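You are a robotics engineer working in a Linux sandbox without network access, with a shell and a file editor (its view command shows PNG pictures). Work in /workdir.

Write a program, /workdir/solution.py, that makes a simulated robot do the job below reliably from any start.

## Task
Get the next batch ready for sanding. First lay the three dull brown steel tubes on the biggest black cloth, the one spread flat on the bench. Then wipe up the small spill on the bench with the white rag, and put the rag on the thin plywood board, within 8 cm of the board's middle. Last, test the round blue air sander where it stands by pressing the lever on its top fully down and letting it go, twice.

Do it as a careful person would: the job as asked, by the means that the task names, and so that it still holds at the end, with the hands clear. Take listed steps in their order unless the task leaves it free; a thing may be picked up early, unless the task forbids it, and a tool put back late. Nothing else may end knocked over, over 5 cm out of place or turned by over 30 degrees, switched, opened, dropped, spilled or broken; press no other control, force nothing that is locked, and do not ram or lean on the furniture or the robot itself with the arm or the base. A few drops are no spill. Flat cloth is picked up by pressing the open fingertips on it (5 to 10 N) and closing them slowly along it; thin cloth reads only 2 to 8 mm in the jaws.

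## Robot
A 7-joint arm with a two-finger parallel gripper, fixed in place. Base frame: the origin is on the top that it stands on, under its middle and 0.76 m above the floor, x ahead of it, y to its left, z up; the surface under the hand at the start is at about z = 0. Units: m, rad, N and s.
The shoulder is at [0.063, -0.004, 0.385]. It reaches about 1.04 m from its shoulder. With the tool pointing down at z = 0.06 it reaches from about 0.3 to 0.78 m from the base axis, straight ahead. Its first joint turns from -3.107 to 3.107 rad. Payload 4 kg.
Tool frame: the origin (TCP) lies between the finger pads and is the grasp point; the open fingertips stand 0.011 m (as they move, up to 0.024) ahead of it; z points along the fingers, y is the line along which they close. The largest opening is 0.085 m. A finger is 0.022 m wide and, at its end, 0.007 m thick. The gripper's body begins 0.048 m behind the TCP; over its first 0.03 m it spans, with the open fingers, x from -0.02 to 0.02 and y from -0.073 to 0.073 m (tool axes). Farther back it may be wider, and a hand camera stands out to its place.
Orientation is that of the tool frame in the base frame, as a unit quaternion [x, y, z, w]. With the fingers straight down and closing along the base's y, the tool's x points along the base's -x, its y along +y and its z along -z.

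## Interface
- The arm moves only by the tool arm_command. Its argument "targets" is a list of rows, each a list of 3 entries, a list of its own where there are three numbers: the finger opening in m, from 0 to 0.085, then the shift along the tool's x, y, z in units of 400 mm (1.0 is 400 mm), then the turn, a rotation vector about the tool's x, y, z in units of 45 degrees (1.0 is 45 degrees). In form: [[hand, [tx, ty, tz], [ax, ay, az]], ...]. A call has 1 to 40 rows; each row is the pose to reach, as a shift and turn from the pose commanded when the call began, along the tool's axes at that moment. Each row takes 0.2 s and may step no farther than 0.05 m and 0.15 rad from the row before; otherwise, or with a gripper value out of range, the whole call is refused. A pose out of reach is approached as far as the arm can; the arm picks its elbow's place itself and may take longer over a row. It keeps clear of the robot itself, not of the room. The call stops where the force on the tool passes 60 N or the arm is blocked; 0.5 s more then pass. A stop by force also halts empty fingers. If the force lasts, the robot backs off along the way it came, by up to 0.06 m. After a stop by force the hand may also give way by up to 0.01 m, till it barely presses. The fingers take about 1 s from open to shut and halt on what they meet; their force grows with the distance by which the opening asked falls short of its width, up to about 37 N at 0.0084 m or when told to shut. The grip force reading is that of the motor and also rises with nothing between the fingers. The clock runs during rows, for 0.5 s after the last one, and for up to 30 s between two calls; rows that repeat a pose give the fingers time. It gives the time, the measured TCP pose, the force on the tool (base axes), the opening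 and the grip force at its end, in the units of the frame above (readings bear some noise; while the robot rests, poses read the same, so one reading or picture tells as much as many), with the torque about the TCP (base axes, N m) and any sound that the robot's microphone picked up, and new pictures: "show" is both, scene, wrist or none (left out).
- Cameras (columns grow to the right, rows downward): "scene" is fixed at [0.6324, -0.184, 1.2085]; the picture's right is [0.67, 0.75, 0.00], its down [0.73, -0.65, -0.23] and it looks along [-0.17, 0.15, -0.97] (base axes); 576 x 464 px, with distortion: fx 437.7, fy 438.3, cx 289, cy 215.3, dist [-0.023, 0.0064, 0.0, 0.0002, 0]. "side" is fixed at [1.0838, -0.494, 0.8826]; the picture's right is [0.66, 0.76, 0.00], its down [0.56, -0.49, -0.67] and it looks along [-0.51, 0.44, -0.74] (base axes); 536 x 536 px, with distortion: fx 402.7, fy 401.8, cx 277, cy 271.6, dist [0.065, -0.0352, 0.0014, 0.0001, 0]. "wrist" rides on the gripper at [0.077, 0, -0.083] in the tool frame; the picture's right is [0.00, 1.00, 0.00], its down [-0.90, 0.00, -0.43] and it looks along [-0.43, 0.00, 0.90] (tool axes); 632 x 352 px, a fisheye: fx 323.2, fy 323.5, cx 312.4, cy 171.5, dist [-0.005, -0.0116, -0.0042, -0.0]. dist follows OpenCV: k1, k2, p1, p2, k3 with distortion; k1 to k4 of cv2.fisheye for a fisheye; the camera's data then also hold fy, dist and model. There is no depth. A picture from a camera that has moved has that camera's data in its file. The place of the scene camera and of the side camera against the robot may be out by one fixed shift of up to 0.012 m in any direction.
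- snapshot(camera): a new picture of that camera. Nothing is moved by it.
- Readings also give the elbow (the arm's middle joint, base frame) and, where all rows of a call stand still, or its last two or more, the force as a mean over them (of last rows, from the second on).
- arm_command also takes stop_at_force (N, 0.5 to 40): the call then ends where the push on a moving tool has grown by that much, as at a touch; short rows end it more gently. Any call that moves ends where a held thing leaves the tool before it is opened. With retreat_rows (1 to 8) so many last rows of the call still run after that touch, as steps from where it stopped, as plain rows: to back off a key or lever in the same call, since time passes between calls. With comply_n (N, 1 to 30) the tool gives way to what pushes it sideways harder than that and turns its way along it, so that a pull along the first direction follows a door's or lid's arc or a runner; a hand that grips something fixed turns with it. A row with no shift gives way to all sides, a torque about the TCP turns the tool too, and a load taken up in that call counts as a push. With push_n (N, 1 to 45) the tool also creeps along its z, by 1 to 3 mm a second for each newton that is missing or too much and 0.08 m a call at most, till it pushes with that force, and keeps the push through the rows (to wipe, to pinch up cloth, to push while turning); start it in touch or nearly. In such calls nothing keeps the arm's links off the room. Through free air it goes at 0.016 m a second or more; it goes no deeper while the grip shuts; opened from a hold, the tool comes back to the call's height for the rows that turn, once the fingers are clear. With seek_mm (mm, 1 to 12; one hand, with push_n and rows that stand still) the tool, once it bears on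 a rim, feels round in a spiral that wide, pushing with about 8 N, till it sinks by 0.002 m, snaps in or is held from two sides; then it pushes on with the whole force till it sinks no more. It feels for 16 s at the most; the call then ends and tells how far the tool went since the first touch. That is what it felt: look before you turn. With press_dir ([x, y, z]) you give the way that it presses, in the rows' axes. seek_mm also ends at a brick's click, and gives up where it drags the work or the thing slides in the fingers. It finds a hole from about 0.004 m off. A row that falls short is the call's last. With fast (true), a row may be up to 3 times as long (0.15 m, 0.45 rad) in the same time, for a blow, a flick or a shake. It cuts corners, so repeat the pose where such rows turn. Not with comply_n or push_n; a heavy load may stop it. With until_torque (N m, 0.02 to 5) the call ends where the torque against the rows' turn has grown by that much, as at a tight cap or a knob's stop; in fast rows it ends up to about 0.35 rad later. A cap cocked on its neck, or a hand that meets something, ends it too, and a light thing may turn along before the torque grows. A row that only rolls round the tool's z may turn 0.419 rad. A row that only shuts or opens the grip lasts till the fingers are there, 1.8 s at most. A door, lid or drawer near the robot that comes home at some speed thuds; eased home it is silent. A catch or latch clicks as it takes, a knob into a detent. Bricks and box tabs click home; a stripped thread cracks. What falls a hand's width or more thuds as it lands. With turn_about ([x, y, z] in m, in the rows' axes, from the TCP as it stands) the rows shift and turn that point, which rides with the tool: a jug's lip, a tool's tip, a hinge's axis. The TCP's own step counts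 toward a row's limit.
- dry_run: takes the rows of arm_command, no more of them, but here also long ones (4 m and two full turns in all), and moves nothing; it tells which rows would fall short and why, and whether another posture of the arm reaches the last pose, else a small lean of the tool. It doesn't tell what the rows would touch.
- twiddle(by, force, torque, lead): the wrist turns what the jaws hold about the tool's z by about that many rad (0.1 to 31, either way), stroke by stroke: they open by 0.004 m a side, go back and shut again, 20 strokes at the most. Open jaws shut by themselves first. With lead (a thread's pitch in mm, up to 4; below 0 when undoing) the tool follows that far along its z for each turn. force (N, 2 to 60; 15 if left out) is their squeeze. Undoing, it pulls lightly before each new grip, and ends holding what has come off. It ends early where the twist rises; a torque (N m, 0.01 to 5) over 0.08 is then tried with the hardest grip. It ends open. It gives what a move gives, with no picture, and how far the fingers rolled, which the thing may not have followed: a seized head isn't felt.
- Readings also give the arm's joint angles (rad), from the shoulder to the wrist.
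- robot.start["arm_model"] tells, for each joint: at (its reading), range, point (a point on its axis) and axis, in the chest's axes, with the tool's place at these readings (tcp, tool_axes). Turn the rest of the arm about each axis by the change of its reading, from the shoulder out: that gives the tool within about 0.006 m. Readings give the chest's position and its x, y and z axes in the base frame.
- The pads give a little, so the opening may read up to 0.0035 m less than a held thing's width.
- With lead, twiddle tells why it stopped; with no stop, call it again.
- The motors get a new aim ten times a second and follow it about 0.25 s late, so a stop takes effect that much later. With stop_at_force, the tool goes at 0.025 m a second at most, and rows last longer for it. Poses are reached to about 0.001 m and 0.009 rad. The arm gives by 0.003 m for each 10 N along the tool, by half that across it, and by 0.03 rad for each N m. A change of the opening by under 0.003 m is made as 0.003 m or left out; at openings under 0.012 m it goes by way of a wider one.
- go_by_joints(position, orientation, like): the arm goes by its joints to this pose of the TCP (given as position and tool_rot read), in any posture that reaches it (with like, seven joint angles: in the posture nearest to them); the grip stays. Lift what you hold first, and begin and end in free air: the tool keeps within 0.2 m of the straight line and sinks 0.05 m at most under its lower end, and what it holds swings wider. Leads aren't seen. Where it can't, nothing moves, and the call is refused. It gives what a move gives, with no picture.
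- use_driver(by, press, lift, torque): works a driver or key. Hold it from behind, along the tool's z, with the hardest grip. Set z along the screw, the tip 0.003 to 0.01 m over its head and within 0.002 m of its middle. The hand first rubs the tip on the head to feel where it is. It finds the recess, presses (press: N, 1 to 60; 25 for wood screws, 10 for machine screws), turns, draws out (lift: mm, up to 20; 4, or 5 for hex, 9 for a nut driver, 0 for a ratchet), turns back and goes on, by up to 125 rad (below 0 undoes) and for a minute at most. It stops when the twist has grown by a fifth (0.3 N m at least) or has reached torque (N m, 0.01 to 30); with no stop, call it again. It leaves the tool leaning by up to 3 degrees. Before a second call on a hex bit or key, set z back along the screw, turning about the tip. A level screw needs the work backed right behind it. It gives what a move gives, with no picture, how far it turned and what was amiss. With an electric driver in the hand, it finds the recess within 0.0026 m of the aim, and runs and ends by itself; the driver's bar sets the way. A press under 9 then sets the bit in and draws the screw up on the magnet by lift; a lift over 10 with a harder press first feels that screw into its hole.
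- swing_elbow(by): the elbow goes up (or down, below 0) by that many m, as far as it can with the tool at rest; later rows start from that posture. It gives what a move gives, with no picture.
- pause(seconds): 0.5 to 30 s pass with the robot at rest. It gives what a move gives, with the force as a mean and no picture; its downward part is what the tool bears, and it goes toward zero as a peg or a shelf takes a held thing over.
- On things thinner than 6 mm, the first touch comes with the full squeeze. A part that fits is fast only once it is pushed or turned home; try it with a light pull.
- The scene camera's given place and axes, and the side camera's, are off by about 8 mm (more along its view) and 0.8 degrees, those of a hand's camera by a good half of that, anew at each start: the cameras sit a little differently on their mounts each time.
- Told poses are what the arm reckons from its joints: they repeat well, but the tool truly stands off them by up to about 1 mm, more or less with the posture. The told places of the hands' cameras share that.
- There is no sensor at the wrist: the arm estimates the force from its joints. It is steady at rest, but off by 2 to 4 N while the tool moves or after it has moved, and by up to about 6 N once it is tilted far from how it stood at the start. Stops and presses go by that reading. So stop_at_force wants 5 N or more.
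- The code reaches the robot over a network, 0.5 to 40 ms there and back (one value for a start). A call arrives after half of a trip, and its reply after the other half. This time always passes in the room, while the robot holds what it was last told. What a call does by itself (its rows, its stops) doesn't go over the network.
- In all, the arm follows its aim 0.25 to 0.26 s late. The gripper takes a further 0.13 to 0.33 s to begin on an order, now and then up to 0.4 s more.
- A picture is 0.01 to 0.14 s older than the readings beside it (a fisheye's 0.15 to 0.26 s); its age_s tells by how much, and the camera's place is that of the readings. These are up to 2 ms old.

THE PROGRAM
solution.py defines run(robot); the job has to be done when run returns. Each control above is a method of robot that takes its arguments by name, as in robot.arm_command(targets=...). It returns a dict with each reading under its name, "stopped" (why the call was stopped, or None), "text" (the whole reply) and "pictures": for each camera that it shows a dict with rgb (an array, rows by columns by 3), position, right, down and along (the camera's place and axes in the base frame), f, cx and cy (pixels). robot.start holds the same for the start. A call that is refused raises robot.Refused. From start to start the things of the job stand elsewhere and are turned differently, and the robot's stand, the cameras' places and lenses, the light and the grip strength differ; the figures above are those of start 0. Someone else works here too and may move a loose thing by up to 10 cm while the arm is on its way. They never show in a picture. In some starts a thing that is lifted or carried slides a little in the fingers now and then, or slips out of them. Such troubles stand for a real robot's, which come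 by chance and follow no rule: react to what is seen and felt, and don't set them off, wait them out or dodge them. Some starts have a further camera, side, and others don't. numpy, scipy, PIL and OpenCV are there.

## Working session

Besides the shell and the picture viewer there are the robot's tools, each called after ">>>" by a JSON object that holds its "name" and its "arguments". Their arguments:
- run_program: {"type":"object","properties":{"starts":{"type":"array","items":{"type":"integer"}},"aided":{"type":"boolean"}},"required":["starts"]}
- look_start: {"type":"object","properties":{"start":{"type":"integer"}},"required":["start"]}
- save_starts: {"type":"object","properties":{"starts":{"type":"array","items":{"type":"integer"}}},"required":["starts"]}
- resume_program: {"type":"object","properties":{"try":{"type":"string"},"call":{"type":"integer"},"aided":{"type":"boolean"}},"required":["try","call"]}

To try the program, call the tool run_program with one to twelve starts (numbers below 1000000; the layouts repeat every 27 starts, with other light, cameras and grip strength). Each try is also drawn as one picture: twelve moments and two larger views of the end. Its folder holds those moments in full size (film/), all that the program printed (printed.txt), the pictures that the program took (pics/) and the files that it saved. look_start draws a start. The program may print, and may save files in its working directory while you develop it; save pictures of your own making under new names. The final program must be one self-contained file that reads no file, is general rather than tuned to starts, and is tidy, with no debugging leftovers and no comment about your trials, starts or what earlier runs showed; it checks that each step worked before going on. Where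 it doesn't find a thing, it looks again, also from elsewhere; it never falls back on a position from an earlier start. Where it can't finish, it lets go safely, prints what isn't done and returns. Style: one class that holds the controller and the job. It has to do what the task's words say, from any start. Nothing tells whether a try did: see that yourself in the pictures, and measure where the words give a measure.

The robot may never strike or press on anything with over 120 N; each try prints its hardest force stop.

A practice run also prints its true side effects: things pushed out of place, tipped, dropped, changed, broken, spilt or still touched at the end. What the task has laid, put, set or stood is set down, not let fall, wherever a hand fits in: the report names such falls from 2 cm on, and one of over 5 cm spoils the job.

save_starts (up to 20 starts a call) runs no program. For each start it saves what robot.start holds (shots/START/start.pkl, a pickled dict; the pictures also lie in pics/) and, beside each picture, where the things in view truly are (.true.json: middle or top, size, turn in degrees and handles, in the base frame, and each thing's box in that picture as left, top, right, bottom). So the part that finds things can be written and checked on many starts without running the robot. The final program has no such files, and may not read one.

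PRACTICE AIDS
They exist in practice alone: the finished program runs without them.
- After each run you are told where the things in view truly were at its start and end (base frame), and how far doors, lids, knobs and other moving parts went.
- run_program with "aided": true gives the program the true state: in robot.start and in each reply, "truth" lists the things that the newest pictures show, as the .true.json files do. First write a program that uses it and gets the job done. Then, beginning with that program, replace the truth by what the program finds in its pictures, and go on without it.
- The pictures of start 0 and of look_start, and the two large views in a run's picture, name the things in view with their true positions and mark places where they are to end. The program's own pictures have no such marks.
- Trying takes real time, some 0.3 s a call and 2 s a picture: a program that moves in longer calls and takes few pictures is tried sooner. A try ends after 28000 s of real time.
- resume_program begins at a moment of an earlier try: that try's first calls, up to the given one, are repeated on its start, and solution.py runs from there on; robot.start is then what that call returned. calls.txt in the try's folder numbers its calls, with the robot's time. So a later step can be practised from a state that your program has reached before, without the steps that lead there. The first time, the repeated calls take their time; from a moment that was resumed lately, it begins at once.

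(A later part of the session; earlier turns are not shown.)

View /workdir/view/b.jpg

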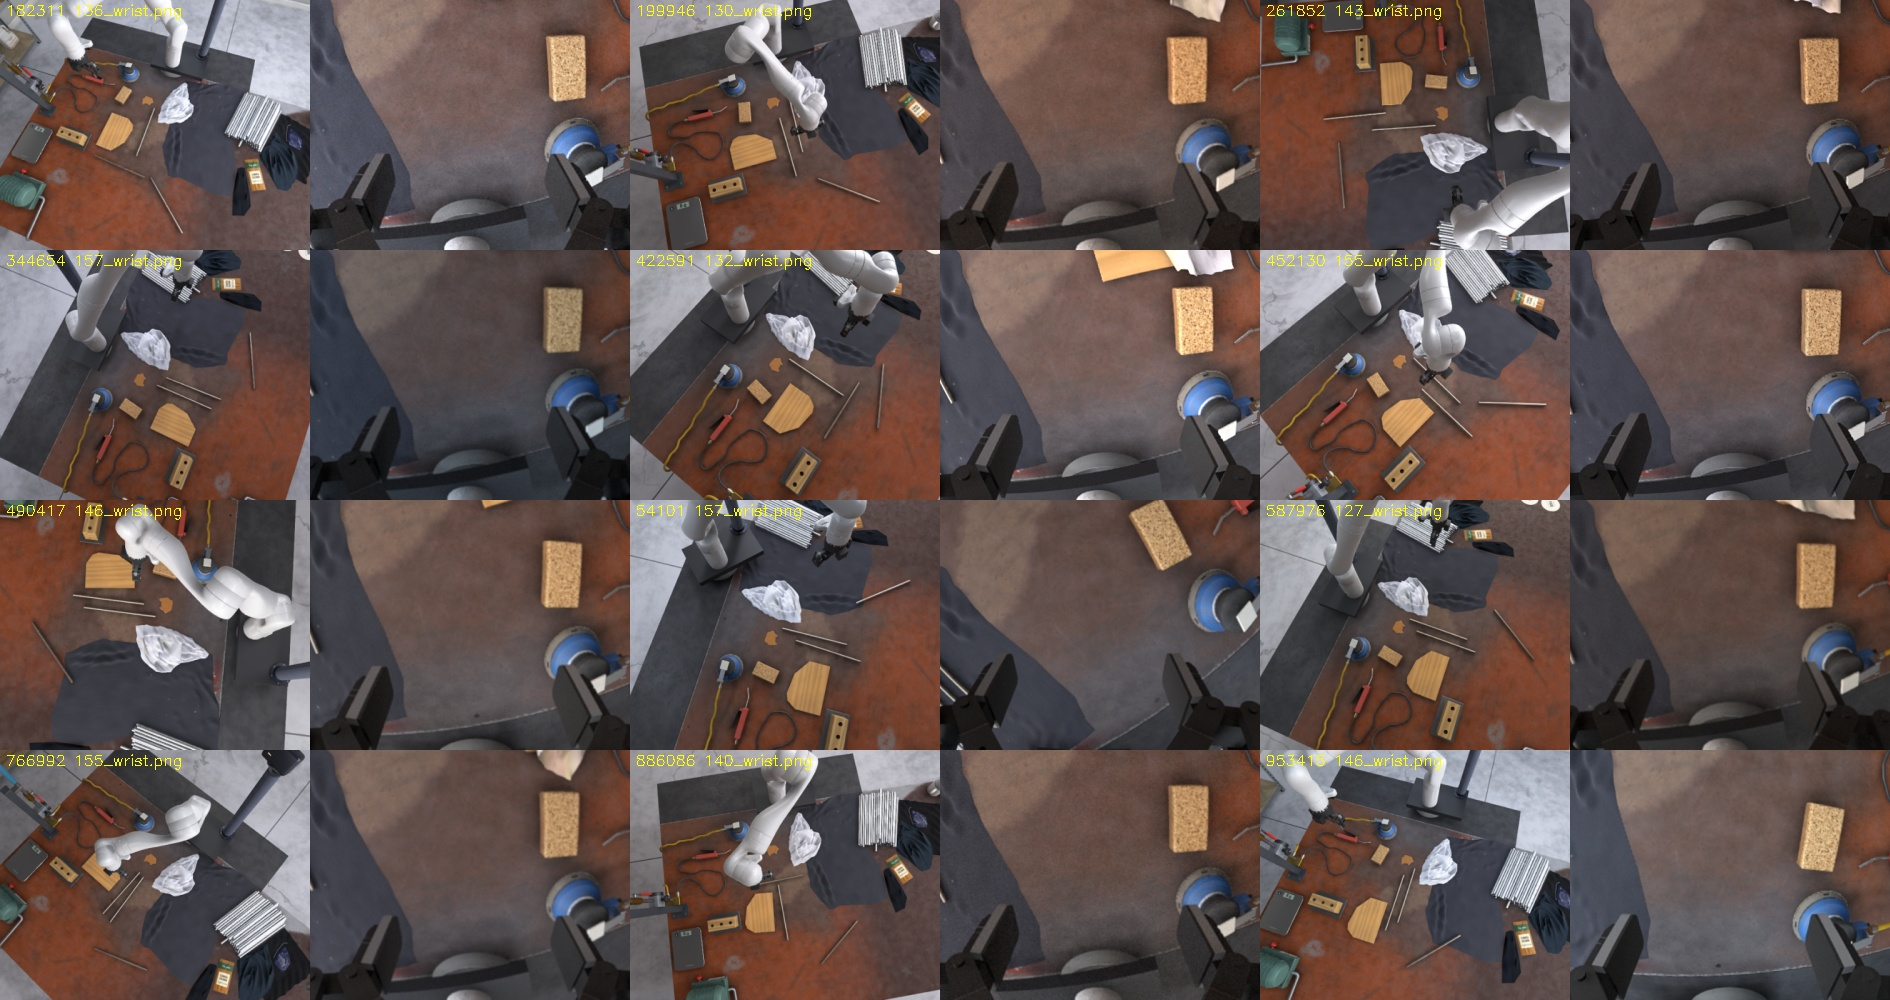

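>>> {"name": "run_program", "arguments": {"starts": [639760,195046,397414,791270,278939,810640,310186,610266,56254,434993,783895,717434]}}

```text
start 639760: the program ran to its end; ended at 229 s after 135 calls; force stops 0; side effects: none; picture: runs/021_start639760/film.png
truly, at the start (base frame, m): dull steel tube middle [0.161, 0.262, 0.006], turned 153.0 degrees; black work cloth middle [0.267, -0.363, 0.001], its own corners [[0.36, -0.77, 0.001], [0.623, -0.431, 0.001], [0.125, -0.04, 0.001], [-0.123, -0.299, 0.001]], 100% lying open; dull steel tube middle [0.417, -0.035, 0.006], turned 135.0 degrees; dull steel tube middle [0.412, 0.04, 0.006], turned 135.0 degrees; white rag middle [0.5, -0.309, 0.011], its own corners [[0.61, -0.421, 0.002], [0.596, -0.323, 0.001], [0.435, -0.129, 0.001], [0.386, -0.342, 0.001]], 90% lying open; plywood offcut middle [0.566, 0.141, 0.005], turned 135.0 degrees; sander lever middle [0.842, -0.105, 0.107], turned to -11.0 degrees (shut -11.0, open 1.0); sanding block middle [0.7, -0.007, 0.015], turned 125.0 degrees; tube stand middle [0.569, 0.371, 0.038], turned 45.0 degrees
truly, at the end (base frame, m): dull steel tube middle [0.183, -0.383, 0.007], turned 130.0 degrees; black work cloth middle [0.267, -0.363, 0.001], its own corners [[0.36, -0.77, 0.001], [0.623, -0.431, 0.001], [0.125, -0.04, 0.001], [-0.122, -0.299, 0.001]], 100% lying open; dull steel tube middle [0.215, -0.332, 0.007], turned 130.0 degrees; dull steel tube middle [0.276, -0.32, 0.007], turned 130.0 degrees; white rag middle [0.535, 0.148, 0.019], its own corners [[0.391, 0.117, 0.028], [0.48, 0.077, 0.016], [0.654, 0.075, 0.0], [0.57, 0.26, 0.01]], 74% lying open; plywood offcut middle [0.566, 0.141, 0.005], turned 135.0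 degrees; sander lever middle [0.846, -0.106, 0.107], turned to -11.0 degrees (shut -11.0, open 1.0); sanding block middle [0.705, -0.001, 0.015], turned 122.0 degrees; air sander middle [0.855, -0.097, 0.058], turned 42.0 degrees; sander pad middle [0.838, -0.113, 0.008], turned to 3.1 degrees (shut 0.0, open 360.0); used P240 sanding disc middle [0.838, -0.113, 0.0], turned 46.0 degrees; blow gun trigger middle [0.917, 0.096, 0.011], turned to -0.0 degrees (shut 0.0, open 15.0)
truly, parts that move: sander lever turns from -11 (shut) to 1 (open) degrees: -11 at the start, -11 to 1 on the way, -11 at the end; sander pad turns from 0 (shut) to 360 (open) degrees: -0 at the start, -0 to 3.2 on the way, 3.1 at the end; pressure knob turns from 0 (shut) to 270 (open) degrees: 210 at the start, 210 to 210 on the way, 210 at the end; blow gun trigger turns from 0 (shut) to 15 (open) degrees: -0 at the start, -0 to -0 on the way, -0 at the end; deburrer switch turns from 0 (shut) to 60 (open) degrees: 0 at the start, 0 to 0 on the way, 0 at the end
The job is done.

start 195046: the program ran to its end; ended at 234 s after 132 calls; force stops 0; side effects: none; picture: runs/021_start195046/film.png
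truly, at the start (base frame, m): dull steel tube middle [0.898, 0.155, 0.006], turned -15.0 degrees; black work cloth middle [0.404, 0.318, 0.001], its own corners [[0.051, 0.54, 0.001], [0.105, 0.115, 0.001], [0.733, 0.19, 0.001], [0.725, 0.548, 0.001]], 100% lying open; dull steel tube middle [0.53, -0.02, 0.006], turned 0.0 degrees; dull steel tube middle [0.551, -0.107, 0.006], turned 0.0 degrees; white rag middle [0.278, 0.115, 0.011], its own corners [[0.121, 0.116, 0.002], [0.2, 0.057, 0.001], [0.452, 0.034, 0.001], [0.335, 0.219, 0.001]], 90% lying open; plywood offcut middle [0.55, -0.25, 0.005], turned 0.0 degrees; sander lever middle [0.18, -0.271, 0.107], turned to -11.0 degrees (shut -11.0, open 1.0); sanding block middle [0.35, -0.24, 0.015], turned -10.0 degrees; pressure knob middle [0.536, -0.623, 0.218], turned to 210.0 degrees (shut 0.0, open 270.0); red air valve middle [0.506, -0.67, 0.309], turned to 0.0 degrees (shut 90.0, open 0.0); air sander middle [0.18, -0.284, 0.058], turned -90.0 degrees; tube stand middle [0.71, -0.415, 0.038], turned -90.0 degrees; blow gun middle [0.3, -0.446, 0.011], turned -90.0 degrees; black air hose middle [0.428, -0.534, 0.011]; blow gun trigger middle [0.27, -0.466, 0.011], turned to -0.0 degrees (shut 0.0, open 15.0); sander pad middle [0.18, -0.26, 0.008], turned to -0.0 degrees (shut 0.0, open 360.0)
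truly, at the end (base frame, m): dull steel tube middle [0.503, 0.356, 0.007], turned -19.0 degrees; black work cloth middle [0.404, 0.318, 0.001], its own corners [[0.051, 0.54, 0.001], [0.105, 0.114, 0.001], [0.733, 0.19, 0.001], [0.725, 0.548, 0.001]], 100% lying open; dull steel tube middle [0.414, 0.274, 0.007], turned 160.0 degrees; dull steel tube middle [0.46, 0.31, 0.007], turned 160.0 degrees; white rag middle [0.578, -0.256, 0.019], its own corners [[0.689, -0.209, 0.0], [0.591, -0.214, 0.01], [0.423, -0.257, 0.01], [0.601, -0.368, 0.009]], 71% lying open; plywood offcut middle [0.55, -0.25, 0.005], turned 0.0 degrees; sander lever middle [0.18, -0.273, 0.107], turned to -11.0 degrees (shut -11.0, open 1.0); air sander middle [0.18, -0.286, 0.058], turned -92.0 degrees; sander pad middle [0.181, -0.262, 0.008], turned to 2.3 degrees (shut 0.0, open 360.0); used P240 sanding disc middle [0.181, -0.262, 0.0], turned -90.0 degrees; blow gun trigger middle [0.27, -0.466, 0.011], turned to -0.0 degrees (shut 0.0, open 15.0); sanding block middle [0.35, -0.245, 0.015], turned -6.0 degrees; blow gun middle [0.3, -0.446, 0.011], turned -90.0 degrees; black air hose middle [0.428, -0.534, 0.011]; pressure knob middle [0.536, -0.623, 0.218], turned to 210.0 degrees (shut 0.0, open 270.0); red air valve middle [0.506, -0.67, 0.309], turned to 0.0 degrees (shut 90.0, open 0.0)
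truly, parts that move: sander lever turns from -11 (shut) to 1 (open) degrees: -11 at the start, -11 to 1 on the way, -11 at the end; pressure knob turns from 0 (shut) to 270 (open) degrees: 210 at the start, 210 to 210 on the way, 210 at the end; red air valve turns from 90 (shut) to 0 (open) degrees: 0 at the start, 0 to 0 on the way, 0 at the end; blow gun trigger turns from 0 (shut) to 15 (open) degrees: -0 at the start, -0 to -0 on the way, -0 at the end; sander pad turns from 0 (shut) to 360 (open) degrees: -0 at the start, -0 to 5.1 on the way, 2.3 at the end
The job is done.

start 397414: the program ran to its end; ended at 250 s after 160 calls; force stops 0; side effects: none; picture: runs/021_start397414/film.png
truly, at the start (base frame, m): dull steel tube middle [0.905, 0.129, 0.006], turned -92.0 degrees; black work cloth middle [0.504, 0.317, 0.001], its own corners [[0.151, 0.54, 0.001], [0.205, 0.114, 0.001], [0.833, 0.19, 0.001], [0.825, 0.548, 0.001]], 100% lying open; dull steel tube middle [0.717, 0.011, 0.006], turned 3.0 degrees; dull steel tube middle [0.687, -0.07, 0.006], turned 0.0 degrees; white rag middle [0.378, 0.115, 0.011], its own corners [[0.221, 0.116, 0.002], [0.3, 0.057, 0.001], [0.552, 0.034, 0.001], [0.435, 0.219, 0.001]], 90% lying open; plywood offcut middle [0.801, -0.212, 0.005], turned 96.0 degrees; sander lever middle [0.28, -0.271, 0.107], turned to -11.0 degrees (shut -11.0, open 1.0); air sander middle [0.28, -0.284, 0.058], turned -90.0 degrees; sanding block middle [0.45, -0.24, 0.015], turned -10.0 degrees; sander pad middle [0.28, -0.26, 0.008], turned to -0.0 degrees (shut 0.0, open 360.0); used P240 sanding disc middle [0.28, -0.26, 0.0], turned -90.0 degrees; blow gun trigger middle [0.37, -0.466, 0.011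], turned to -0.0 degrees (shut 0.0, open 15.0); blow gun middle [0.4, -0.446, 0.011], turned -90.0 degrees; black air hose middle [0.528, -0.534, 0.011]; pressure knob middle [0.636, -0.623, 0.218], turned to 210.0 degrees (shut 0.0, open 270.0); red air valve middle [0.606, -0.67, 0.309], turned to 0.0 degrees (shut 90.0, open 0.0)
truly, at the end (base frame, m): dull steel tube middle [0.622, 0.379, 0.007], turned 170.0 degrees; black work cloth middle [0.504, 0.318, 0.001], its own corners [[0.151, 0.54, 0.001], [0.205, 0.114, 0.001], [0.829, 0.193, 0.001], [0.825, 0.547, 0.001]], 100% lying open; dull steel tube middle [0.574, 0.283, 0.007], turned -9.0 degrees; dull steel tube middle [0.586, 0.332, 0.007], turned -10.0 degrees; white rag middle [0.818, -0.197, 0.021], its own corners [[0.807, -0.17, 0.015], [0.829, -0.239, 0.01], [0.883, -0.327, 0.005], [0.853, -0.115, 0.009]], 55% lying open; plywood offcut middle [0.801, -0.212, 0.005], turned 96.0 degrees; sander lever middle [0.281, -0.274, 0.107], turned to -11.0 degrees (shut -11.0, open 1.0); air sander middle [0.281, -0.286, 0.058], turned -92.0 degrees; sander pad middle [0.281, -0.263, 0.008], turned to 2.2 degrees (shut 0.0, open 360.0); used P240 sanding disc middle [0.281, -0.263, 0.0], turned -90.0 degrees; sanding block middle [0.45, -0.241, 0.015], turned -10.0 degrees; blow gun trigger middle [0.37, -0.466, 0.011], turned to -0.0 degrees (shut 0.0, open 15.0); blow gun middle [0.4, -0.446, 0.011], turned -90.0 degrees
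truly, parts that move: sander lever turns from -11 (shut) to 1 (open) degrees: -11 at the start, -11 to 1 on the way, -11 at the end; sander pad turns from 0 (shut) to 360 (open) degrees: -0 at the start, -0.1 to 4.5 on the way, 2.2 at the end; blow gun trigger turns from 0 (shut) to 15 (open) degrees: -0 at the start, -0 to -0 on the way, -0 at the end; pressure knob turns from 0 (shut) to 270 (open) degrees: 210 at the start, 210 to 210 on the way, 210 at the end; red air valve turns from 90 (shut) to 0 (open) degrees: 0 at the start, 0 to 0 on the way, 0 at the end
The job is done.

start 791270: the program ran to its end; ended at 273 s after 168 calls; force stops 0; side effects: none; picture: runs/021_start791270/film.png
truly, at the start (base frame, m): dull steel tube middle [0.99, 0.06, 0.006], turned -56.0 degrees; black work cloth middle [0.454, 0.318, 0.001], its own corners [[0.101, 0.54, 0.001], [0.155, 0.115, 0.001], [0.783, 0.19, 0.001], [0.775, 0.548, 0.001]], 100% lying open; dull steel tube middle [0.58, -0.02, 0.006], turned 0.0 degrees; dull steel tube middle [0.637, -0.07, 0.006], turned 0.0 degrees; white rag middle [0.328, 0.115, 0.011], its own corners [[0.171, 0.116, 0.002], [0.25, 0.057, 0.001], [0.502, 0.034, 0.001], [0.385, 0.219, 0.001]], 90% lying open; plywood offcut middle [0.6, -0.25, 0.005], turned 0.0 degrees; sander lever middle [0.23, -0.271, 0.107], turned to -11.0 degrees (shut -11.0, open 1.0)
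truly, at the end (base frame, m): dull steel tube middle [0.562, 0.272, 0.007], turned 0.0 degrees; black work cloth middle [0.454, 0.318, 0.001], its own corners [[0.101, 0.54, 0.001], [0.156, 0.114, 0.001], [0.783, 0.19, 0.001], [0.775, 0.548, 0.001]], 100% lying open; dull steel tube middle [0.54, 0.332, 0.007], turned 0.0 degrees; dull steel tube middle [0.526, 0.392, 0.007], turned 0.0 degrees; white rag middle [0.609, -0.233, 0.022], its own corners [[0.538, -0.234, 0.01], [0.622, -0.259, 0.009], [0.617, -0.368, 0.013], [0.672, -0.175, 0.01]], 49% lying open; plywood offcut middle [0.6, -0.25, 0.005], turned 0.0 degrees; sander lever middle [0.231, -0.273, 0.107], turned to -11.0 degrees (shut -11.0, open 1.0); air sander middle [0.231, -0.286, 0.058], turned -90.0 degrees; sander pad middle [0.231, -0.262, 0.008], turned to 0.6 degrees (shut 0.0, open 360.0); used P240 sanding disc middle [0.231, -0.262, 0.0], turned -90.0 degrees; sanding block middle [0.4, -0.24, 0.015], turned -10.0 degrees; blow gun trigger middle [0.32, -0.466, 0.011], turned to -0.0 degrees (shut 0.0, open 15.0); blow gun middle [0.35, -0.446, 0.011], turned -90.0 degrees; black air hose middle [0.478, -0.534, 0.011]
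truly, parts that move: sander lever turns from -11 (shut) to 1 (open) degrees: -11 at the start, -11 to 1 on the way, -11 at the end; red air valve turns from 90 (shut) to 0 (open) degrees: 0 at the start, 0 to 0 on the way, 0 at the end; pressure knob turns from 0 (shut) to 270 (open) degrees: 210 at the start, 210 to 210 on the way, 210 at the end; sander pad turns from 0 (shut) to 360 (open) degrees: -0 at the start, -1 to 6 on the way, 0.6 at the end; blow gun trigger turns from 0 (shut) to 15 (open) degrees: -0 at the start, -0 to -0 on the way, -0 at the end
The job is done.

start 278939: the program ran to its end; ended at 225 s after 132 calls; force stops 0; side effects: none; picture: runs/021_start278939/film.png
truly, at the start (base frame, m): dull steel tube middle [0.186, 0.319, 0.006], turned -12.0 degrees; black work cloth middle [0.267, -0.363, 0.001], its own corners [[0.36, -0.77, 0.001], [0.623, -0.431, 0.001], [0.125, -0.04, 0.001], [-0.123, -0.299, 0.001]], 100% lying open; dull steel tube middle [0.404, 0.002, 0.006], turned -47.0 degrees; dull steel tube middle [0.412, 0.04, 0.006], turned 135.0 degrees; white rag middle [0.5, -0.309, 0.011], its own corners [[0.611, -0.421, 0.002], [0.596, -0.323, 0.001], [0.435, -0.129, 0.001], [0.386, -0.342, 0.001]], 90% lying open; plywood offcut middle [0.482, 0.154, 0.005], turned -142.0 degrees; sander lever middle [0.842, -0.105, 0.107], turned to -11.0 degrees (shut -11.0, open 1.0); sanding block middle [0.7, -0.007, 0.015], turned 125.0 degrees; air sander middle [0.851, -0.096, 0.058], turned 45.0 degrees; sander pad middle [0.834, -0.113, 0.008], turned to -0.0 degrees (shut 0.0, open 360.0); used P240 sanding disc middle [0.834, -0.113, 0.0], turned 45.0 degrees; tube stand middle [0.569, 0.371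, 0.038], turned 45.0 degrees
truly, at the end (base frame, m): dull steel tube middle [0.262, -0.306, 0.007], turned -40.0 degrees; black work cloth middle [0.267, -0.363, 0.001], its own corners [[0.36, -0.77, 0.001], [0.623, -0.43, 0.001], [0.125, -0.04, 0.001], [-0.122, -0.299, 0.001]], 100% lying open; dull steel tube middle [0.165, -0.364, 0.007], turned -40.0 degrees; dull steel tube middle [0.213, -0.329, 0.007], turned 140.0 degrees; white rag middle [0.472, 0.135, 0.018], its own corners [[0.487, -0.013, 0.018], [0.537, 0.072, 0.015], [0.549, 0.267, 0.0], [0.366, 0.182, 0.009]], 78% lying open; plywood offcut middle [0.482, 0.154, 0.005], turned -142.0 degrees; sander lever middle [0.846, -0.106, 0.107], turned to -11.0 degrees (shut -11.0, open 1.0); sanding block middle [0.704, -0.003, 0.015], turned 122.0 degrees; air sander middle [0.855, -0.097, 0.058], turned 43.0 degrees; sander pad middle [0.837, -0.113, 0.008], turned to 2.6 degrees (shut 0.0, open 360.0); used P240 sanding disc middle [0.837, -0.113, 0.0], turned 46.0 degrees; blow gun trigger middle [0.917, 0.096, 0.011], turned to -0.0 degrees (shut 0.0, open 15.0)
truly, parts that move: sander lever turns from -11 (shut) to 1 (open) degrees: -11 at the start, -11 to 1 on the way, -11 at the end; sander pad turns from 0 (shut) to 360 (open) degrees: -0 at the start, -0 to 4.9 on the way, 2.6 at the end; pressure knob turns from 0 (shut) to 270 (open) degrees: 210 at the start, 210 to 210 on the way, 210 at the end; blow gun trigger turns from 0 (shut) to 15 (open) degrees: -0 at the start, -0 to -0 on the way, -0 at the end
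The job is done.

start 810640: the program ran to its end; ended at 228 s after 133 calls; force stops 0; side effects: none; picture: runs/021_start810640/film.png
truly, at the start (base frame, m): dull steel tube middle [0.168, 0.254, 0.006], turned 15.0 degrees; black work cloth middle [0.267, -0.363, 0.001], its own corners [[0.36, -0.77, 0.001], [0.623, -0.431, 0.001], [0.125, -0.04, 0.001], [-0.123, -0.299, 0.001]], 100% lying open; dull steel tube middle [0.417, -0.035, 0.006], turned 135.0 degrees; dull steel tube middle [0.412, 0.04, 0.006], turned 135.0 degrees; white rag middle [0.5, -0.309, 0.011], its own corners [[0.61, -0.421, 0.002], [0.596, -0.323, 0.001], [0.435, -0.129, 0.001], [0.386, -0.342, 0.001]], 90% lying open; plywood offcut middle [0.566, 0.141, 0.005], turned 135.0 degrees; sander lever middle [0.842, -0.105, 0.107], turned to -11.0 degrees (shut -11.0, open 1.0); sanding block middle [0.7, -0.007, 0.015], turned 125.0 degrees; air sander middle [0.851, -0.096, 0.058], turned 45.0 degrees; sander pad middle [0.834, -0.113, 0.008], turned to -0.0 degrees (shut 0.0, open 360.0); used P240 sanding disc middle [0.834, -0.113, 0.0], turned 45.0 degrees; tube stand middle [0.569, 0.371, 0.038], turned 45.0 degrees
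truly, at the end (base frame, m): dull steel tube middle [0.175, -0.374, 0.007], turned -60.0 degrees; black work cloth middle [0.267, -0.363, 0.001], its own corners [[0.36, -0.77, 0.001], [0.623, -0.431, 0.001], [0.125, -0.04, 0.001], [-0.122, -0.299, 0.001]], 100% lying open; dull steel tube middle [0.215, -0.332, 0.007], turned 120.0 degrees; dull steel tube middle [0.262, -0.307, 0.007], turned 120.0 degrees; white rag middle [0.534, 0.146, 0.019], its own corners [[0.393, 0.109, 0.029], [0.484, 0.072, 0.017], [0.639, 0.076, 0.003], [0.564, 0.257, 0.009]], 72% lying open; plywood offcut middle [0.566, 0.141, 0.005], turned 135.0 degrees; sander lever middle [0.846, -0.106, 0.107], turned to -11.0 degrees (shut -11.0, open 1.0); sanding block middle [0.702, -0.004, 0.015], turned 124.0 degrees; air sander middle [0.855, -0.097, 0.058], turned 42.0 degrees; sander pad middle [0.838, -0.113, 0.008], turned to 3.3 degrees (shut 0.0, open 360.0); used P240 sanding disc middle [0.838, -0.113, 0.0], turned 45.0 degrees; blow gun trigger middle [0.917, 0.096, 0.011], turned to -0.0 degrees (shut 0.0, open 15.0)
truly, parts that move: sander lever turns from -11 (shut) to 1 (open) degrees: -11 at the start, -11 to 1 on the way, -11 at the end; sander pad turns from 0 (shut) to 360 (open) degrees: -0 at the start, -2 to 3.9 on the way, 3.3 at the end; pressure knob turns from 0 (shut) to 270 (open) degrees: 210 at the start, 210 to 210 on the way, 210 at the end; red air valve turns from 90 (shut) to 0 (open) degrees: 0 at the start, 0 to 0 on the way, 0 at the end; blow gun trigger turns from 0 (shut) to 15 (open) degrees: -0 at the start, -0 to -0 on the way, -0 at the end
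The job is done.

start 310186: the program ran to its end; ended at 221 s after 132 calls; force stops 0; side effects: none; picture: runs/021_start310186/film.png
truly, at the start (base frame, m): dull steel tube middle [0.975, 0.156, 0.006], turned 36.0 degrees; black work cloth middle [0.454, 0.318, 0.001], its own corners [[0.101, 0.54, 0.001], [0.155, 0.115, 0.001], [0.783, 0.19, 0.001], [0.775, 0.548, 0.001]], 100% lying open; dull steel tube middle [0.367, -0.006, 0.006], turned -179.0 degrees; dull steel tube middle [0.632, -0.081, 0.006], turned -11.0 degrees; white rag middle [0.328, 0.115, 0.011], its own corners [[0.171, 0.116, 0.002], [0.25, 0.057, 0.001], [0.502, 0.034, 0.001], [0.385, 0.219, 0.001]], 90% lying open; plywood offcut middle [0.6, -0.25, 0.005], turned 0.0 degrees; sander lever middle [0.23, -0.271, 0.107], turned to -11.0 degrees (shut -11.0, open 1.0); sanded steel tube middle [0.279, 0.487, 0.018], turned -13.0 degrees; sanded steel tube middle [0.29, 0.498, 0.018], turned -13.0 degrees; sanded steel tube middle [0.284, 0.479, 0.007], turned -13.0 degrees; sanded steel tube middle [0.29, 0.491, 0.007], turned -13.0 degrees; sanded steel tube middle [0.295, 0.531, 0.028], turned -13.0 degrees; sanded steel tube middle [0.288, 0.512, 0.018], turned -13.0 degrees; sanded steel tube middle [0.298, 0.503, 0.007], turned -13.0 degrees; sanded steel tube middle [0.29, 0.525, 0.017], turned -13.0 degrees; sanded steel tube middle [0.29, 0.538, 0.017], turned -13.0 degrees
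truly, at the end (base frame, m): dull steel tube middle [0.515, 0.394, 0.007], turned -10.0 degrees; black work cloth middle [0.454, 0.318, 0.001], its own corners [[0.101, 0.54, 0.001], [0.155, 0.114, 0.001], [0.783, 0.19, 0.001], [0.775, 0.548, 0.001]], 100% lying open; dull steel tube middle [0.525, 0.284, 0.007], turned 170.0 degrees; dull steel tube middle [0.537, 0.331, 0.007], turned -10.0 degrees; white rag middle [0.609, -0.286, 0.022], its own corners [[0.671, -0.33, 0.014], [0.585, -0.283, 0.01], [0.483, -0.268, 0.0], [0.681, -0.336, 0.03]], 44% lying open; plywood offcut middle [0.6, -0.25, 0.005], turned 0.0 degrees; sander lever middle [0.231, -0.273, 0.107], turned to -11.0 degrees (shut -11.0, open 1.0); air sander middle [0.231, -0.286, 0.058], turned -90.0 degrees; sander pad middle [0.231, -0.262, 0.008], turned to 0.0 degrees (shut 0.0, open 360.0); used P240 sanding disc middle [0.231, -0.262, 0.0], turned -90.0 degrees; sanding block middle [0.401, -0.245, 0.015], turned -12.0 degrees; blow gun trigger middle [0.32, -0.466, 0.011], turned to -0.0 degrees (shut 0.0, open 15.0); blow gun middle [0.35, -0.446, 0.011], turned -90.0 degrees; black air hose middle [0.478, -0.534, 0.011]
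truly, parts that move: sander lever turns from -11 (shut) to 1 (open) degrees: -11 at the start, -11 to 1 on the way, -11 at the end; red air valve turns from 90 (shut) to 0 (open) degrees: 0 at the start, 0 to 0 on the way, 0 at the end; pressure knob turns from 0 (shut) to 270 (open) degrees: 210 at the start, 210 to 210 on the way, 210 at the end; sander pad turns from 0 (shut) to 360 (open) degrees: -0 at the start, -1.3 to 6.7 on the way, 0 at the end; blow gun trigger turns from 0 (shut) to 15 (open) degrees: -0 at the start, -0 to -0 on the way, -0 at the end
The job is done.

start 610266: the program ran to its end; ended at 236 s after 137 calls; force stops 0; side effects: none; picture: runs/021_start610266/film.png
truly, at the start (base frame, m): dull steel tube middle [0.219, 0.312, 0.006], turned 63.0 degrees; black work cloth middle [0.267, -0.363, 0.001], its own corners [[0.36, -0.77, 0.001], [0.623, -0.431, 0.001], [0.125, -0.04, 0.001], [-0.123, -0.299, 0.001]], 100% lying open; dull steel tube middle [0.417, -0.035, 0.006], turned 135.0 degrees; dull steel tube middle [0.412, 0.04, 0.006], turned 135.0 degrees; white rag middle [0.5, -0.309, 0.011], its own corners [[0.61, -0.421, 0.002], [0.596, -0.323, 0.001], [0.435, -0.129, 0.001], [0.386, -0.342, 0.001]], 90% lying open; plywood offcut middle [0.566, 0.141, 0.005], turned 135.0 degrees; sander lever middle [0.842, -0.105, 0.107], turned to -11.0 degrees (shut -11.0, open 1.0); sanding block middle [0.7, -0.007, 0.015], turned 125.0 degrees; tube stand middle [0.569, 0.371, 0.038], turned 45.0 degrees; pressure knob middle [0.84, 0.395, 0.218], turned to 210.0 degrees (shut 0.0, open 270.0)
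truly, at the end (base frame, m): dull steel tube middle [0.179, -0.389, 0.007], turned -40.0 degrees; black work cloth middle [0.267, -0.363, 0.001], its own corners [[0.36, -0.77, 0.001], [0.623, -0.43, 0.001], [0.125, -0.041, 0.001], [-0.122, -0.299, 0.001]], 100% lying open; dull steel tube middle [0.213, -0.342, 0.007], turned 140.0 degrees; dull steel tube middle [0.216, -0.282, 0.007], turned 140.0 degrees; white rag middle [0.574, 0.152, 0.022], its own corners [[0.598, 0.201, 0.014], [0.582, 0.103, 0.009], [0.601, 0.071, 0.013], [0.578, 0.245, 0.009]], 42% lying open; plywood offcut middle [0.566, 0.141, 0.005], turned 135.0 degrees; sander lever middle [0.848, -0.105, 0.107], turned to -11.0 degrees (shut -11.0, open 1.0); sanding block middle [0.705, -0.001, 0.015], turned 126.0 degrees; air sander middle [0.857, -0.096, 0.058], turned 44.0 degrees; sander pad middle [0.84, -0.113, 0.008], turned to 0.9 degrees (shut 0.0, open 360.0); used P240 sanding disc middle [0.84, -0.113, 0.0], turned 45.0 degrees; blow gun trigger middle [0.917, 0.096, 0.011], turned to -0.0 degrees (shut 0.0, open 15.0)
truly, parts that move: sander lever turns from -11 (shut) to 1 (open) degrees: -11 at the start, -11 to 1 on the way, -11 at the end; pressure knob turns from 0 (shut) to 270 (open) degrees: 210 at the start, 210 to 210 on the way, 210 at the end; sander pad turns from 0 (shut) to 360 (open) degrees: -0 at the start, -4.2 to 0.9 on the way, 0.9 at the end; red air valve turns from 90 (shut) to 0 (open) degrees: 0 at the start, 0 to 0 on the way, 0 at the end; blow gun trigger turns from 0 (shut) to 15 (open) degrees: -0 at the start, -0 to -0 on the way, -0 at the end
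The job is done.

start 56254: the program ran to its end; ended at 248 s after 144 calls; force stops 0; side effects: none; picture: runs/021_start56254/film.png
truly, at the start (base frame, m): dull steel tube middle [1.003, 0.132, 0.006], turned 156.0 degrees; black work cloth middle [0.454, 0.318, 0.001], its own corners [[0.101, 0.54, 0.001], [0.155, 0.115, 0.001], [0.783, 0.19, 0.001], [0.775, 0.548, 0.001]], 100% lying open; dull steel tube middle [0.58, -0.02, 0.006], turned 0.0 degrees; dull steel tube middle [0.691, -0.099, 0.006], turned 179.0 degrees; white rag middle [0.328, 0.115, 0.011], its own corners [[0.171, 0.116, 0.002], [0.25, 0.057, 0.001], [0.502, 0.034, 0.001], [0.385, 0.219, 0.001]], 90% lying open; plywood offcut middle [0.628, -0.216, 0.005], turned -96.0 degrees; sander lever middle [0.23, -0.271, 0.107], turned to -11.0 degrees (shut -11.0, open 1.0)
truly, at the end (base frame, m): dull steel tube middle [0.516, 0.39, 0.007], turned 170.0 degrees; black work cloth middle [0.454, 0.318, 0.001], its own corners [[0.101, 0.54, 0.001], [0.155, 0.114, 0.001], [0.783, 0.19, 0.001], [0.775, 0.548, 0.001]], 100% lying open; dull steel tube middle [0.542, 0.331, 0.007], turned -10.0 degrees; dull steel tube middle [0.528, 0.282, 0.007], turned 170.0 degrees; white rag middle [0.643, -0.224, 0.02], its own corners [[0.627, -0.194, 0.015], [0.636, -0.264, 0.012], [0.671, -0.37, 0.003], [0.708, -0.159, 0.008]], 58% lying open; plywood offcut middle [0.628, -0.216, 0.005], turned -96.0 degrees; sander lever middle [0.231, -0.273, 0.107], turned to -11.0 degrees (shut -11.0, open 1.0); air sander middle [0.231, -0.286, 0.058], turned -91.0 degrees; sander pad middle [0.231, -0.262, 0.008], turned to 1.4 degrees (shut 0.0, open 360.0); used P240 sanding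 disc middle [0.231, -0.262, 0.0], turned -90.0 degrees; sanding block middle [0.4, -0.24, 0.015], turned -10.0 degrees; blow gun trigger middle [0.32, -0.466, 0.011], turned to -0.0 degrees (shut 0.0, open 15.0); blow gun middle [0.35, -0.446, 0.011], turned -90.0 degrees; black air hose middle [0.478, -0.534, 0.011]
truly, parts that move: sander lever turns from -11 (shut) to 1 (open) degrees: -11 at the start, -11 to 1 on the way, -11 at the end; red air valve turns from 90 (shut) to 0 (open) degrees: 0 at the start, 0 to 0 on the way, 0 at the end; pressure knob turns from 0 (shut) to 270 (open) degrees: 210 at the start, 210 to 210 on the way, 210 at the end; sander pad turns from 0 (shut) to 360 (open) degrees: -0 at the start, -0 to 7.3 on the way, 1.4 at the end; blow gun trigger turns from 0 (shut) to 15 (open) degrees: -0 at the start, -0 to -0 on the way, -0 at the end
The job is done.

start 434993: the program ran to its end; ended at 285 s after 182 calls; force stops 0; side effects: none; picture: runs/021_start434993/film.png
truly, at the start (base frame, m): dull steel tube middle [0.906, 0.261, 0.006], turned 93.0 degrees; black work cloth middle [0.404, 0.318, 0.001], its own corners [[0.051, 0.54, 0.001], [0.105, 0.115, 0.001], [0.733, 0.19, 0.001], [0.725, 0.548, 0.001]], 100% lying open; dull steel tube middle [0.53, -0.02, 0.006], turned 0.0 degrees; dull steel tube middle [0.587, -0.07, 0.006], turned 0.0 degrees; white rag middle [0.278, 0.115, 0.011], its own corners [[0.121, 0.116, 0.002], [0.2, 0.057, 0.001], [0.452, 0.034, 0.001], [0.335, 0.219, 0.001]], 90% lying open; plywood offcut middle [0.556, -0.213, 0.005], turned -1.0 degrees; sander lever middle [0.18, -0.271, 0.107], turned to -11.0 degrees (shut -11.0, open 1.0); sanded steel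 tube middle [0.234, 0.479, 0.007], turned -13.0 degrees; sanded steel tube middle [0.229, 0.487, 0.018], turned -13.0 degrees; sanded steel tube middle [0.24, 0.498, 0.018], turned -13.0 degrees; sanded steel tube middle [0.24, 0.491, 0.007], turned -13.0 degrees; sanded steel tube middle [0.248, 0.503, 0.007], turned -13.0 degrees
truly, at the end (base frame, m): dull steel tube middle [0.527, 0.296, 0.007], turned 10.0 degrees; black work cloth middle [0.404, 0.318, 0.001], its own corners [[0.051, 0.54, 0.001], [0.105, 0.114, 0.001], [0.729, 0.191, 0.001], [0.725, 0.548, 0.001]], 100% lying open; dull steel tube middle [0.506, 0.405, 0.007], turned 10.0 degrees; dull steel tube middle [0.493, 0.345, 0.007], turned 10.0 degrees; white rag middle [0.569, -0.198, 0.02], its own corners [[0.612, -0.154, 0.014], [0.57, -0.229, 0.009], [0.578, -0.33, 0.02], [0.632, -0.133, 0.024]], 51% lying open; plywood offcut middle [0.556, -0.213, 0.005], turned -1.0 degrees; sander lever middle [0.181, -0.273, 0.107], turned to -11.0 degrees (shut -11.0, open 1.0); air sander middle [0.181, -0.286, 0.058], turned -90.0 degrees; sander pad middle [0.181, -0.262, 0.008], turned to 0.5 degrees (shut 0.0, open 360.0); used P240 sanding disc middle [0.181, -0.262, 0.0], turned -90.0 degrees; blow gun trigger middle [0.27, -0.466, 0.011], turned to -0.0 degrees (shut 0.0, open 15.0); sanding block middle [0.35, -0.24, 0.015], turned -10.0 degrees; blow gun middle [0.3, -0.446, 0.011], turned -90.0 degrees; black air hose middle [0.428, -0.534, 0.011]; red air valve middle [0.506, -0.67, 0.309], turned to 0.0 degrees (shut 90.0, open 0.0); pressure knob middle [0.536, -0.623, 0.218], turned to 210.0 degrees (shut 0.0, open 270.0)
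truly, parts that move: sander lever turns from -11 (shut) to 1 (open) degrees: -11 at the start, -11 to 1 on the way, -11 at the end; red air valve turns from 90 (shut) to 0 (open) degrees: 0 at the start, 0 to 0 on the way, 0 at the end; pressure knob turns from 0 (shut) to 270 (open) degrees: 210 at the start, 210 to 210 on the way, 210 at the end; sander pad turns from 0 (shut) to 360 (open) degrees: -0 at the start, -0 to 6.8 on the way, 0.5 at the end; blow gun trigger turns from 0 (shut) to 15 (open) degrees: -0 at the start, -0 to -0 on the way, -0 at the end
The job is done.

start 783895: the program ran to its end; ended at 217 s after 130 calls; force stops 0; side effects: none; picture: runs/021_start783895/film.png
truly, at the start (base frame, m): dull steel tube middle [0.918, 0.068, 0.006], turned 10.0 degrees; black work cloth middle [0.404, 0.318, 0.001], its own corners [[0.051, 0.54, 0.001], [0.105, 0.115, 0.001], [0.733, 0.19, 0.001], [0.725, 0.548, 0.001]], 100% lying open; dull steel tube middle [0.53, -0.02, 0.006], turned 0.0 degrees; dull steel tube middle [0.648, -0.072, 0.006], turned -174.0 degrees; white rag middle [0.278, 0.115, 0.011], its own corners [[0.121, 0.116, 0.002], [0.2, 0.057, 0.001], [0.452, 0.034, 0.001], [0.335, 0.219, 0.001]], 90% lying open; plywood offcut middle [0.688, -0.214, 0.005], turned 84.0 degrees; sander lever middle [0.18, -0.271, 0.107], turned to -11.0 degrees (shut -11.0, open 1.0); sanding block middle [0.35, -0.24, 0.015], turned -10.0 degrees; tube stand middle [0.71, -0.415, 0.038], turned -90.0 degrees
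truly, at the end (base frame, m): dull steel tube middle [0.48, 0.403, 0.007], turned 0.0 degrees; black work cloth middle [0.404, 0.318, 0.001], its own corners [[0.051, 0.54, 0.001], [0.105, 0.114, 0.001], [0.733, 0.19, 0.001], [0.725, 0.548, 0.001]], 100% lying open; dull steel tube middle [0.481, 0.344, 0.007], turned 0.0 degrees; dull steel tube middle [0.468, 0.284, 0.007], turned -180.0 degrees; white rag middle [0.73, -0.203, 0.022], its own corners [[0.773, -0.139, 0.011], [0.725, -0.225, 0.01], [0.707, -0.34, 0.009], [0.792, -0.148, 0.013]], 48% lying open; plywood offcut middle [0.688, -0.214, 0.005], turned 84.0 degrees; sander lever middle [0.18, -0.272, 0.107], turned to -11.0 degrees (shut -11.0, open 1.0); air sander middle [0.18, -0.285, 0.058], turned -91.0 degrees; sander pad middle [0.18, -0.261, 0.008], turned to 0.9 degrees (shut 0.0, open 360.0); used P240 sanding disc middle [0.18, -0.261, 0.0], turned -90.0 degrees; blow gun trigger middle [0.27, -0.466, 0.011], turned to -0.0 degrees (shut 0.0, open 15.0); sanding block middle [0.351, -0.244, 0.015], turned -7.0 degrees; blow gun middle [0.3, -0.446, 0.011], turned -90.0 degrees; black air hose middle [0.428, -0.534, 0.011]; pressure knob middle [0.536, -0.623, 0.218], turned to 210.0 degrees (shut 0.0, open 270.0); red air valve middle [0.506, -0.67, 0.309], turned to 0.0 degrees (shut 90.0, open 0.0)
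truly, parts that move: sander lever turns from -11 (shut) to 1 (open) degrees: -11 at the start, -11 to 1 on the way, -11 at the end; red air valve turns from 90 (shut) to 0 (open) degrees: 0 at the start, 0 to 0 on the way, 0 at the end; pressure knob turns from 0 (shut) to 270 (open) degrees: 210 at the start, 210 to 210 on the way, 210 at the end; sander pad turns from 0 (shut) to 360 (open) degrees: -0 at the start, -0 to 6.3 on the way, 0.9 at the end; blow gun trigger turns from 0 (shut) to 15 (open) degrees: -0 at the start, -0 to -0 on the way, -0 at the end
The job is done.

start 717434: the program ran to its end; ended at 212 s after 132 calls; force stops 0; side effects: none; picture: runs/021_start717434/film.png
truly, at the start (base frame, m): dull steel tube middle [0.877, 0.284, 0.007], turned -6.0 degrees; black work cloth middle [0.504, 0.367, 0.001], its own corners [[0.151, 0.59, 0.001], [0.205, 0.164, 0.001], [0.833, 0.24, 0.001], [0.825, 0.598, 0.001]], 100% lying open; dull steel tube middle [0.63, 0.03, 0.006], turned 0.0 degrees; dull steel tube middle [0.687, -0.02, 0.006], turned 0.0 degrees; white rag middle [0.378, 0.165, 0.011], its own corners [[0.221, 0.166, 0.002], [0.3, 0.107, 0.001], [0.552, 0.084, 0.001], [0.435, 0.269, 0.001]], 90% lying open; plywood offcut middle [0.802, -0.151, 0.005], turned -102.0 degrees; sander lever middle [0.28, -0.221, 0.107], turned to -11.0 degrees (shut -11.0, open 1.0); sanding block middle [0.45, -0.19, 0.015], turned -10.0 degrees; air sander middle [0.28, -0.234, 0.058], turned -90.0 degrees
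truly, at the end (base frame, m): dull steel tube middle [0.562, 0.451, 0.007], turned -10.0 degrees; black work cloth middle [0.504, 0.368, 0.001], its own corners [[0.151, 0.59, 0.001], [0.206, 0.164, 0.001], [0.833, 0.24, 0.001], [0.825, 0.598, 0.001]], 100% lying open; dull steel tube middle [0.577, 0.389, 0.007], turned -10.0 degrees; dull steel tube middle [0.519, 0.342, 0.007], turned -10.0 degrees; white rag middle [0.805, -0.153, 0.024], its own corners [[0.826, -0.12, 0.013], [0.807, -0.203, 0.013], [0.806, -0.226, 0.024], [0.83, -0.072, 0.002]], 47% lying open; plywood offcut middle [0.802, -0.151, 0.005], turned -102.0 degrees; sander lever middle [0.281, -0.223, 0.107], turned to -11.0 degrees (shut -11.0, open 1.0); air sander middle [0.281, -0.236, 0.058], turned -90.0 degrees; sander pad middle [0.281, -0.212, 0.008], turned to 0.1 degrees (shut 0.0, open 360.0); used P240 sanding disc middle [0.281, -0.212, 0.0], turned -90.0 degrees; sanding block middle [0.45, -0.19, 0.015], turned -10.0 degrees; blow gun trigger middle [0.37, -0.416, 0.011], turned to -0.0 degrees (shut 0.0, open 15.0); blow gun middle [0.4, -0.396, 0.011], turned -90.0 degrees; black air hose middle [0.528, -0.484, 0.011]; pressure knob middle [0.636, -0.573, 0.218], turned to 210.0 degrees (shut 0.0, open 270.0)
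truly, parts that move: sander lever turns from -11 (shut) to 1 (open) degrees: -11 at the start, -11 to 1 on the way, -11 at the end; red air valve turns from 90 (shut) to 0 (open) degrees: 0 at the start, 0 to 0 on the way, 0 at the end; pressure knob turns from 0 (shut) to 270 (open) degrees: 210 at the start, 210 to 210 on the way, 210 at the end; sander pad turns from 0 (shut) to 360 (open) degrees: -0 at the start, -0 to 6.2 on the way, 0.1 at the end; blow gun trigger turns from 0 (shut) to 15 (open) degrees: -0 at the start, -0 to -0 on the way, -0 at the end
The job is done.
```

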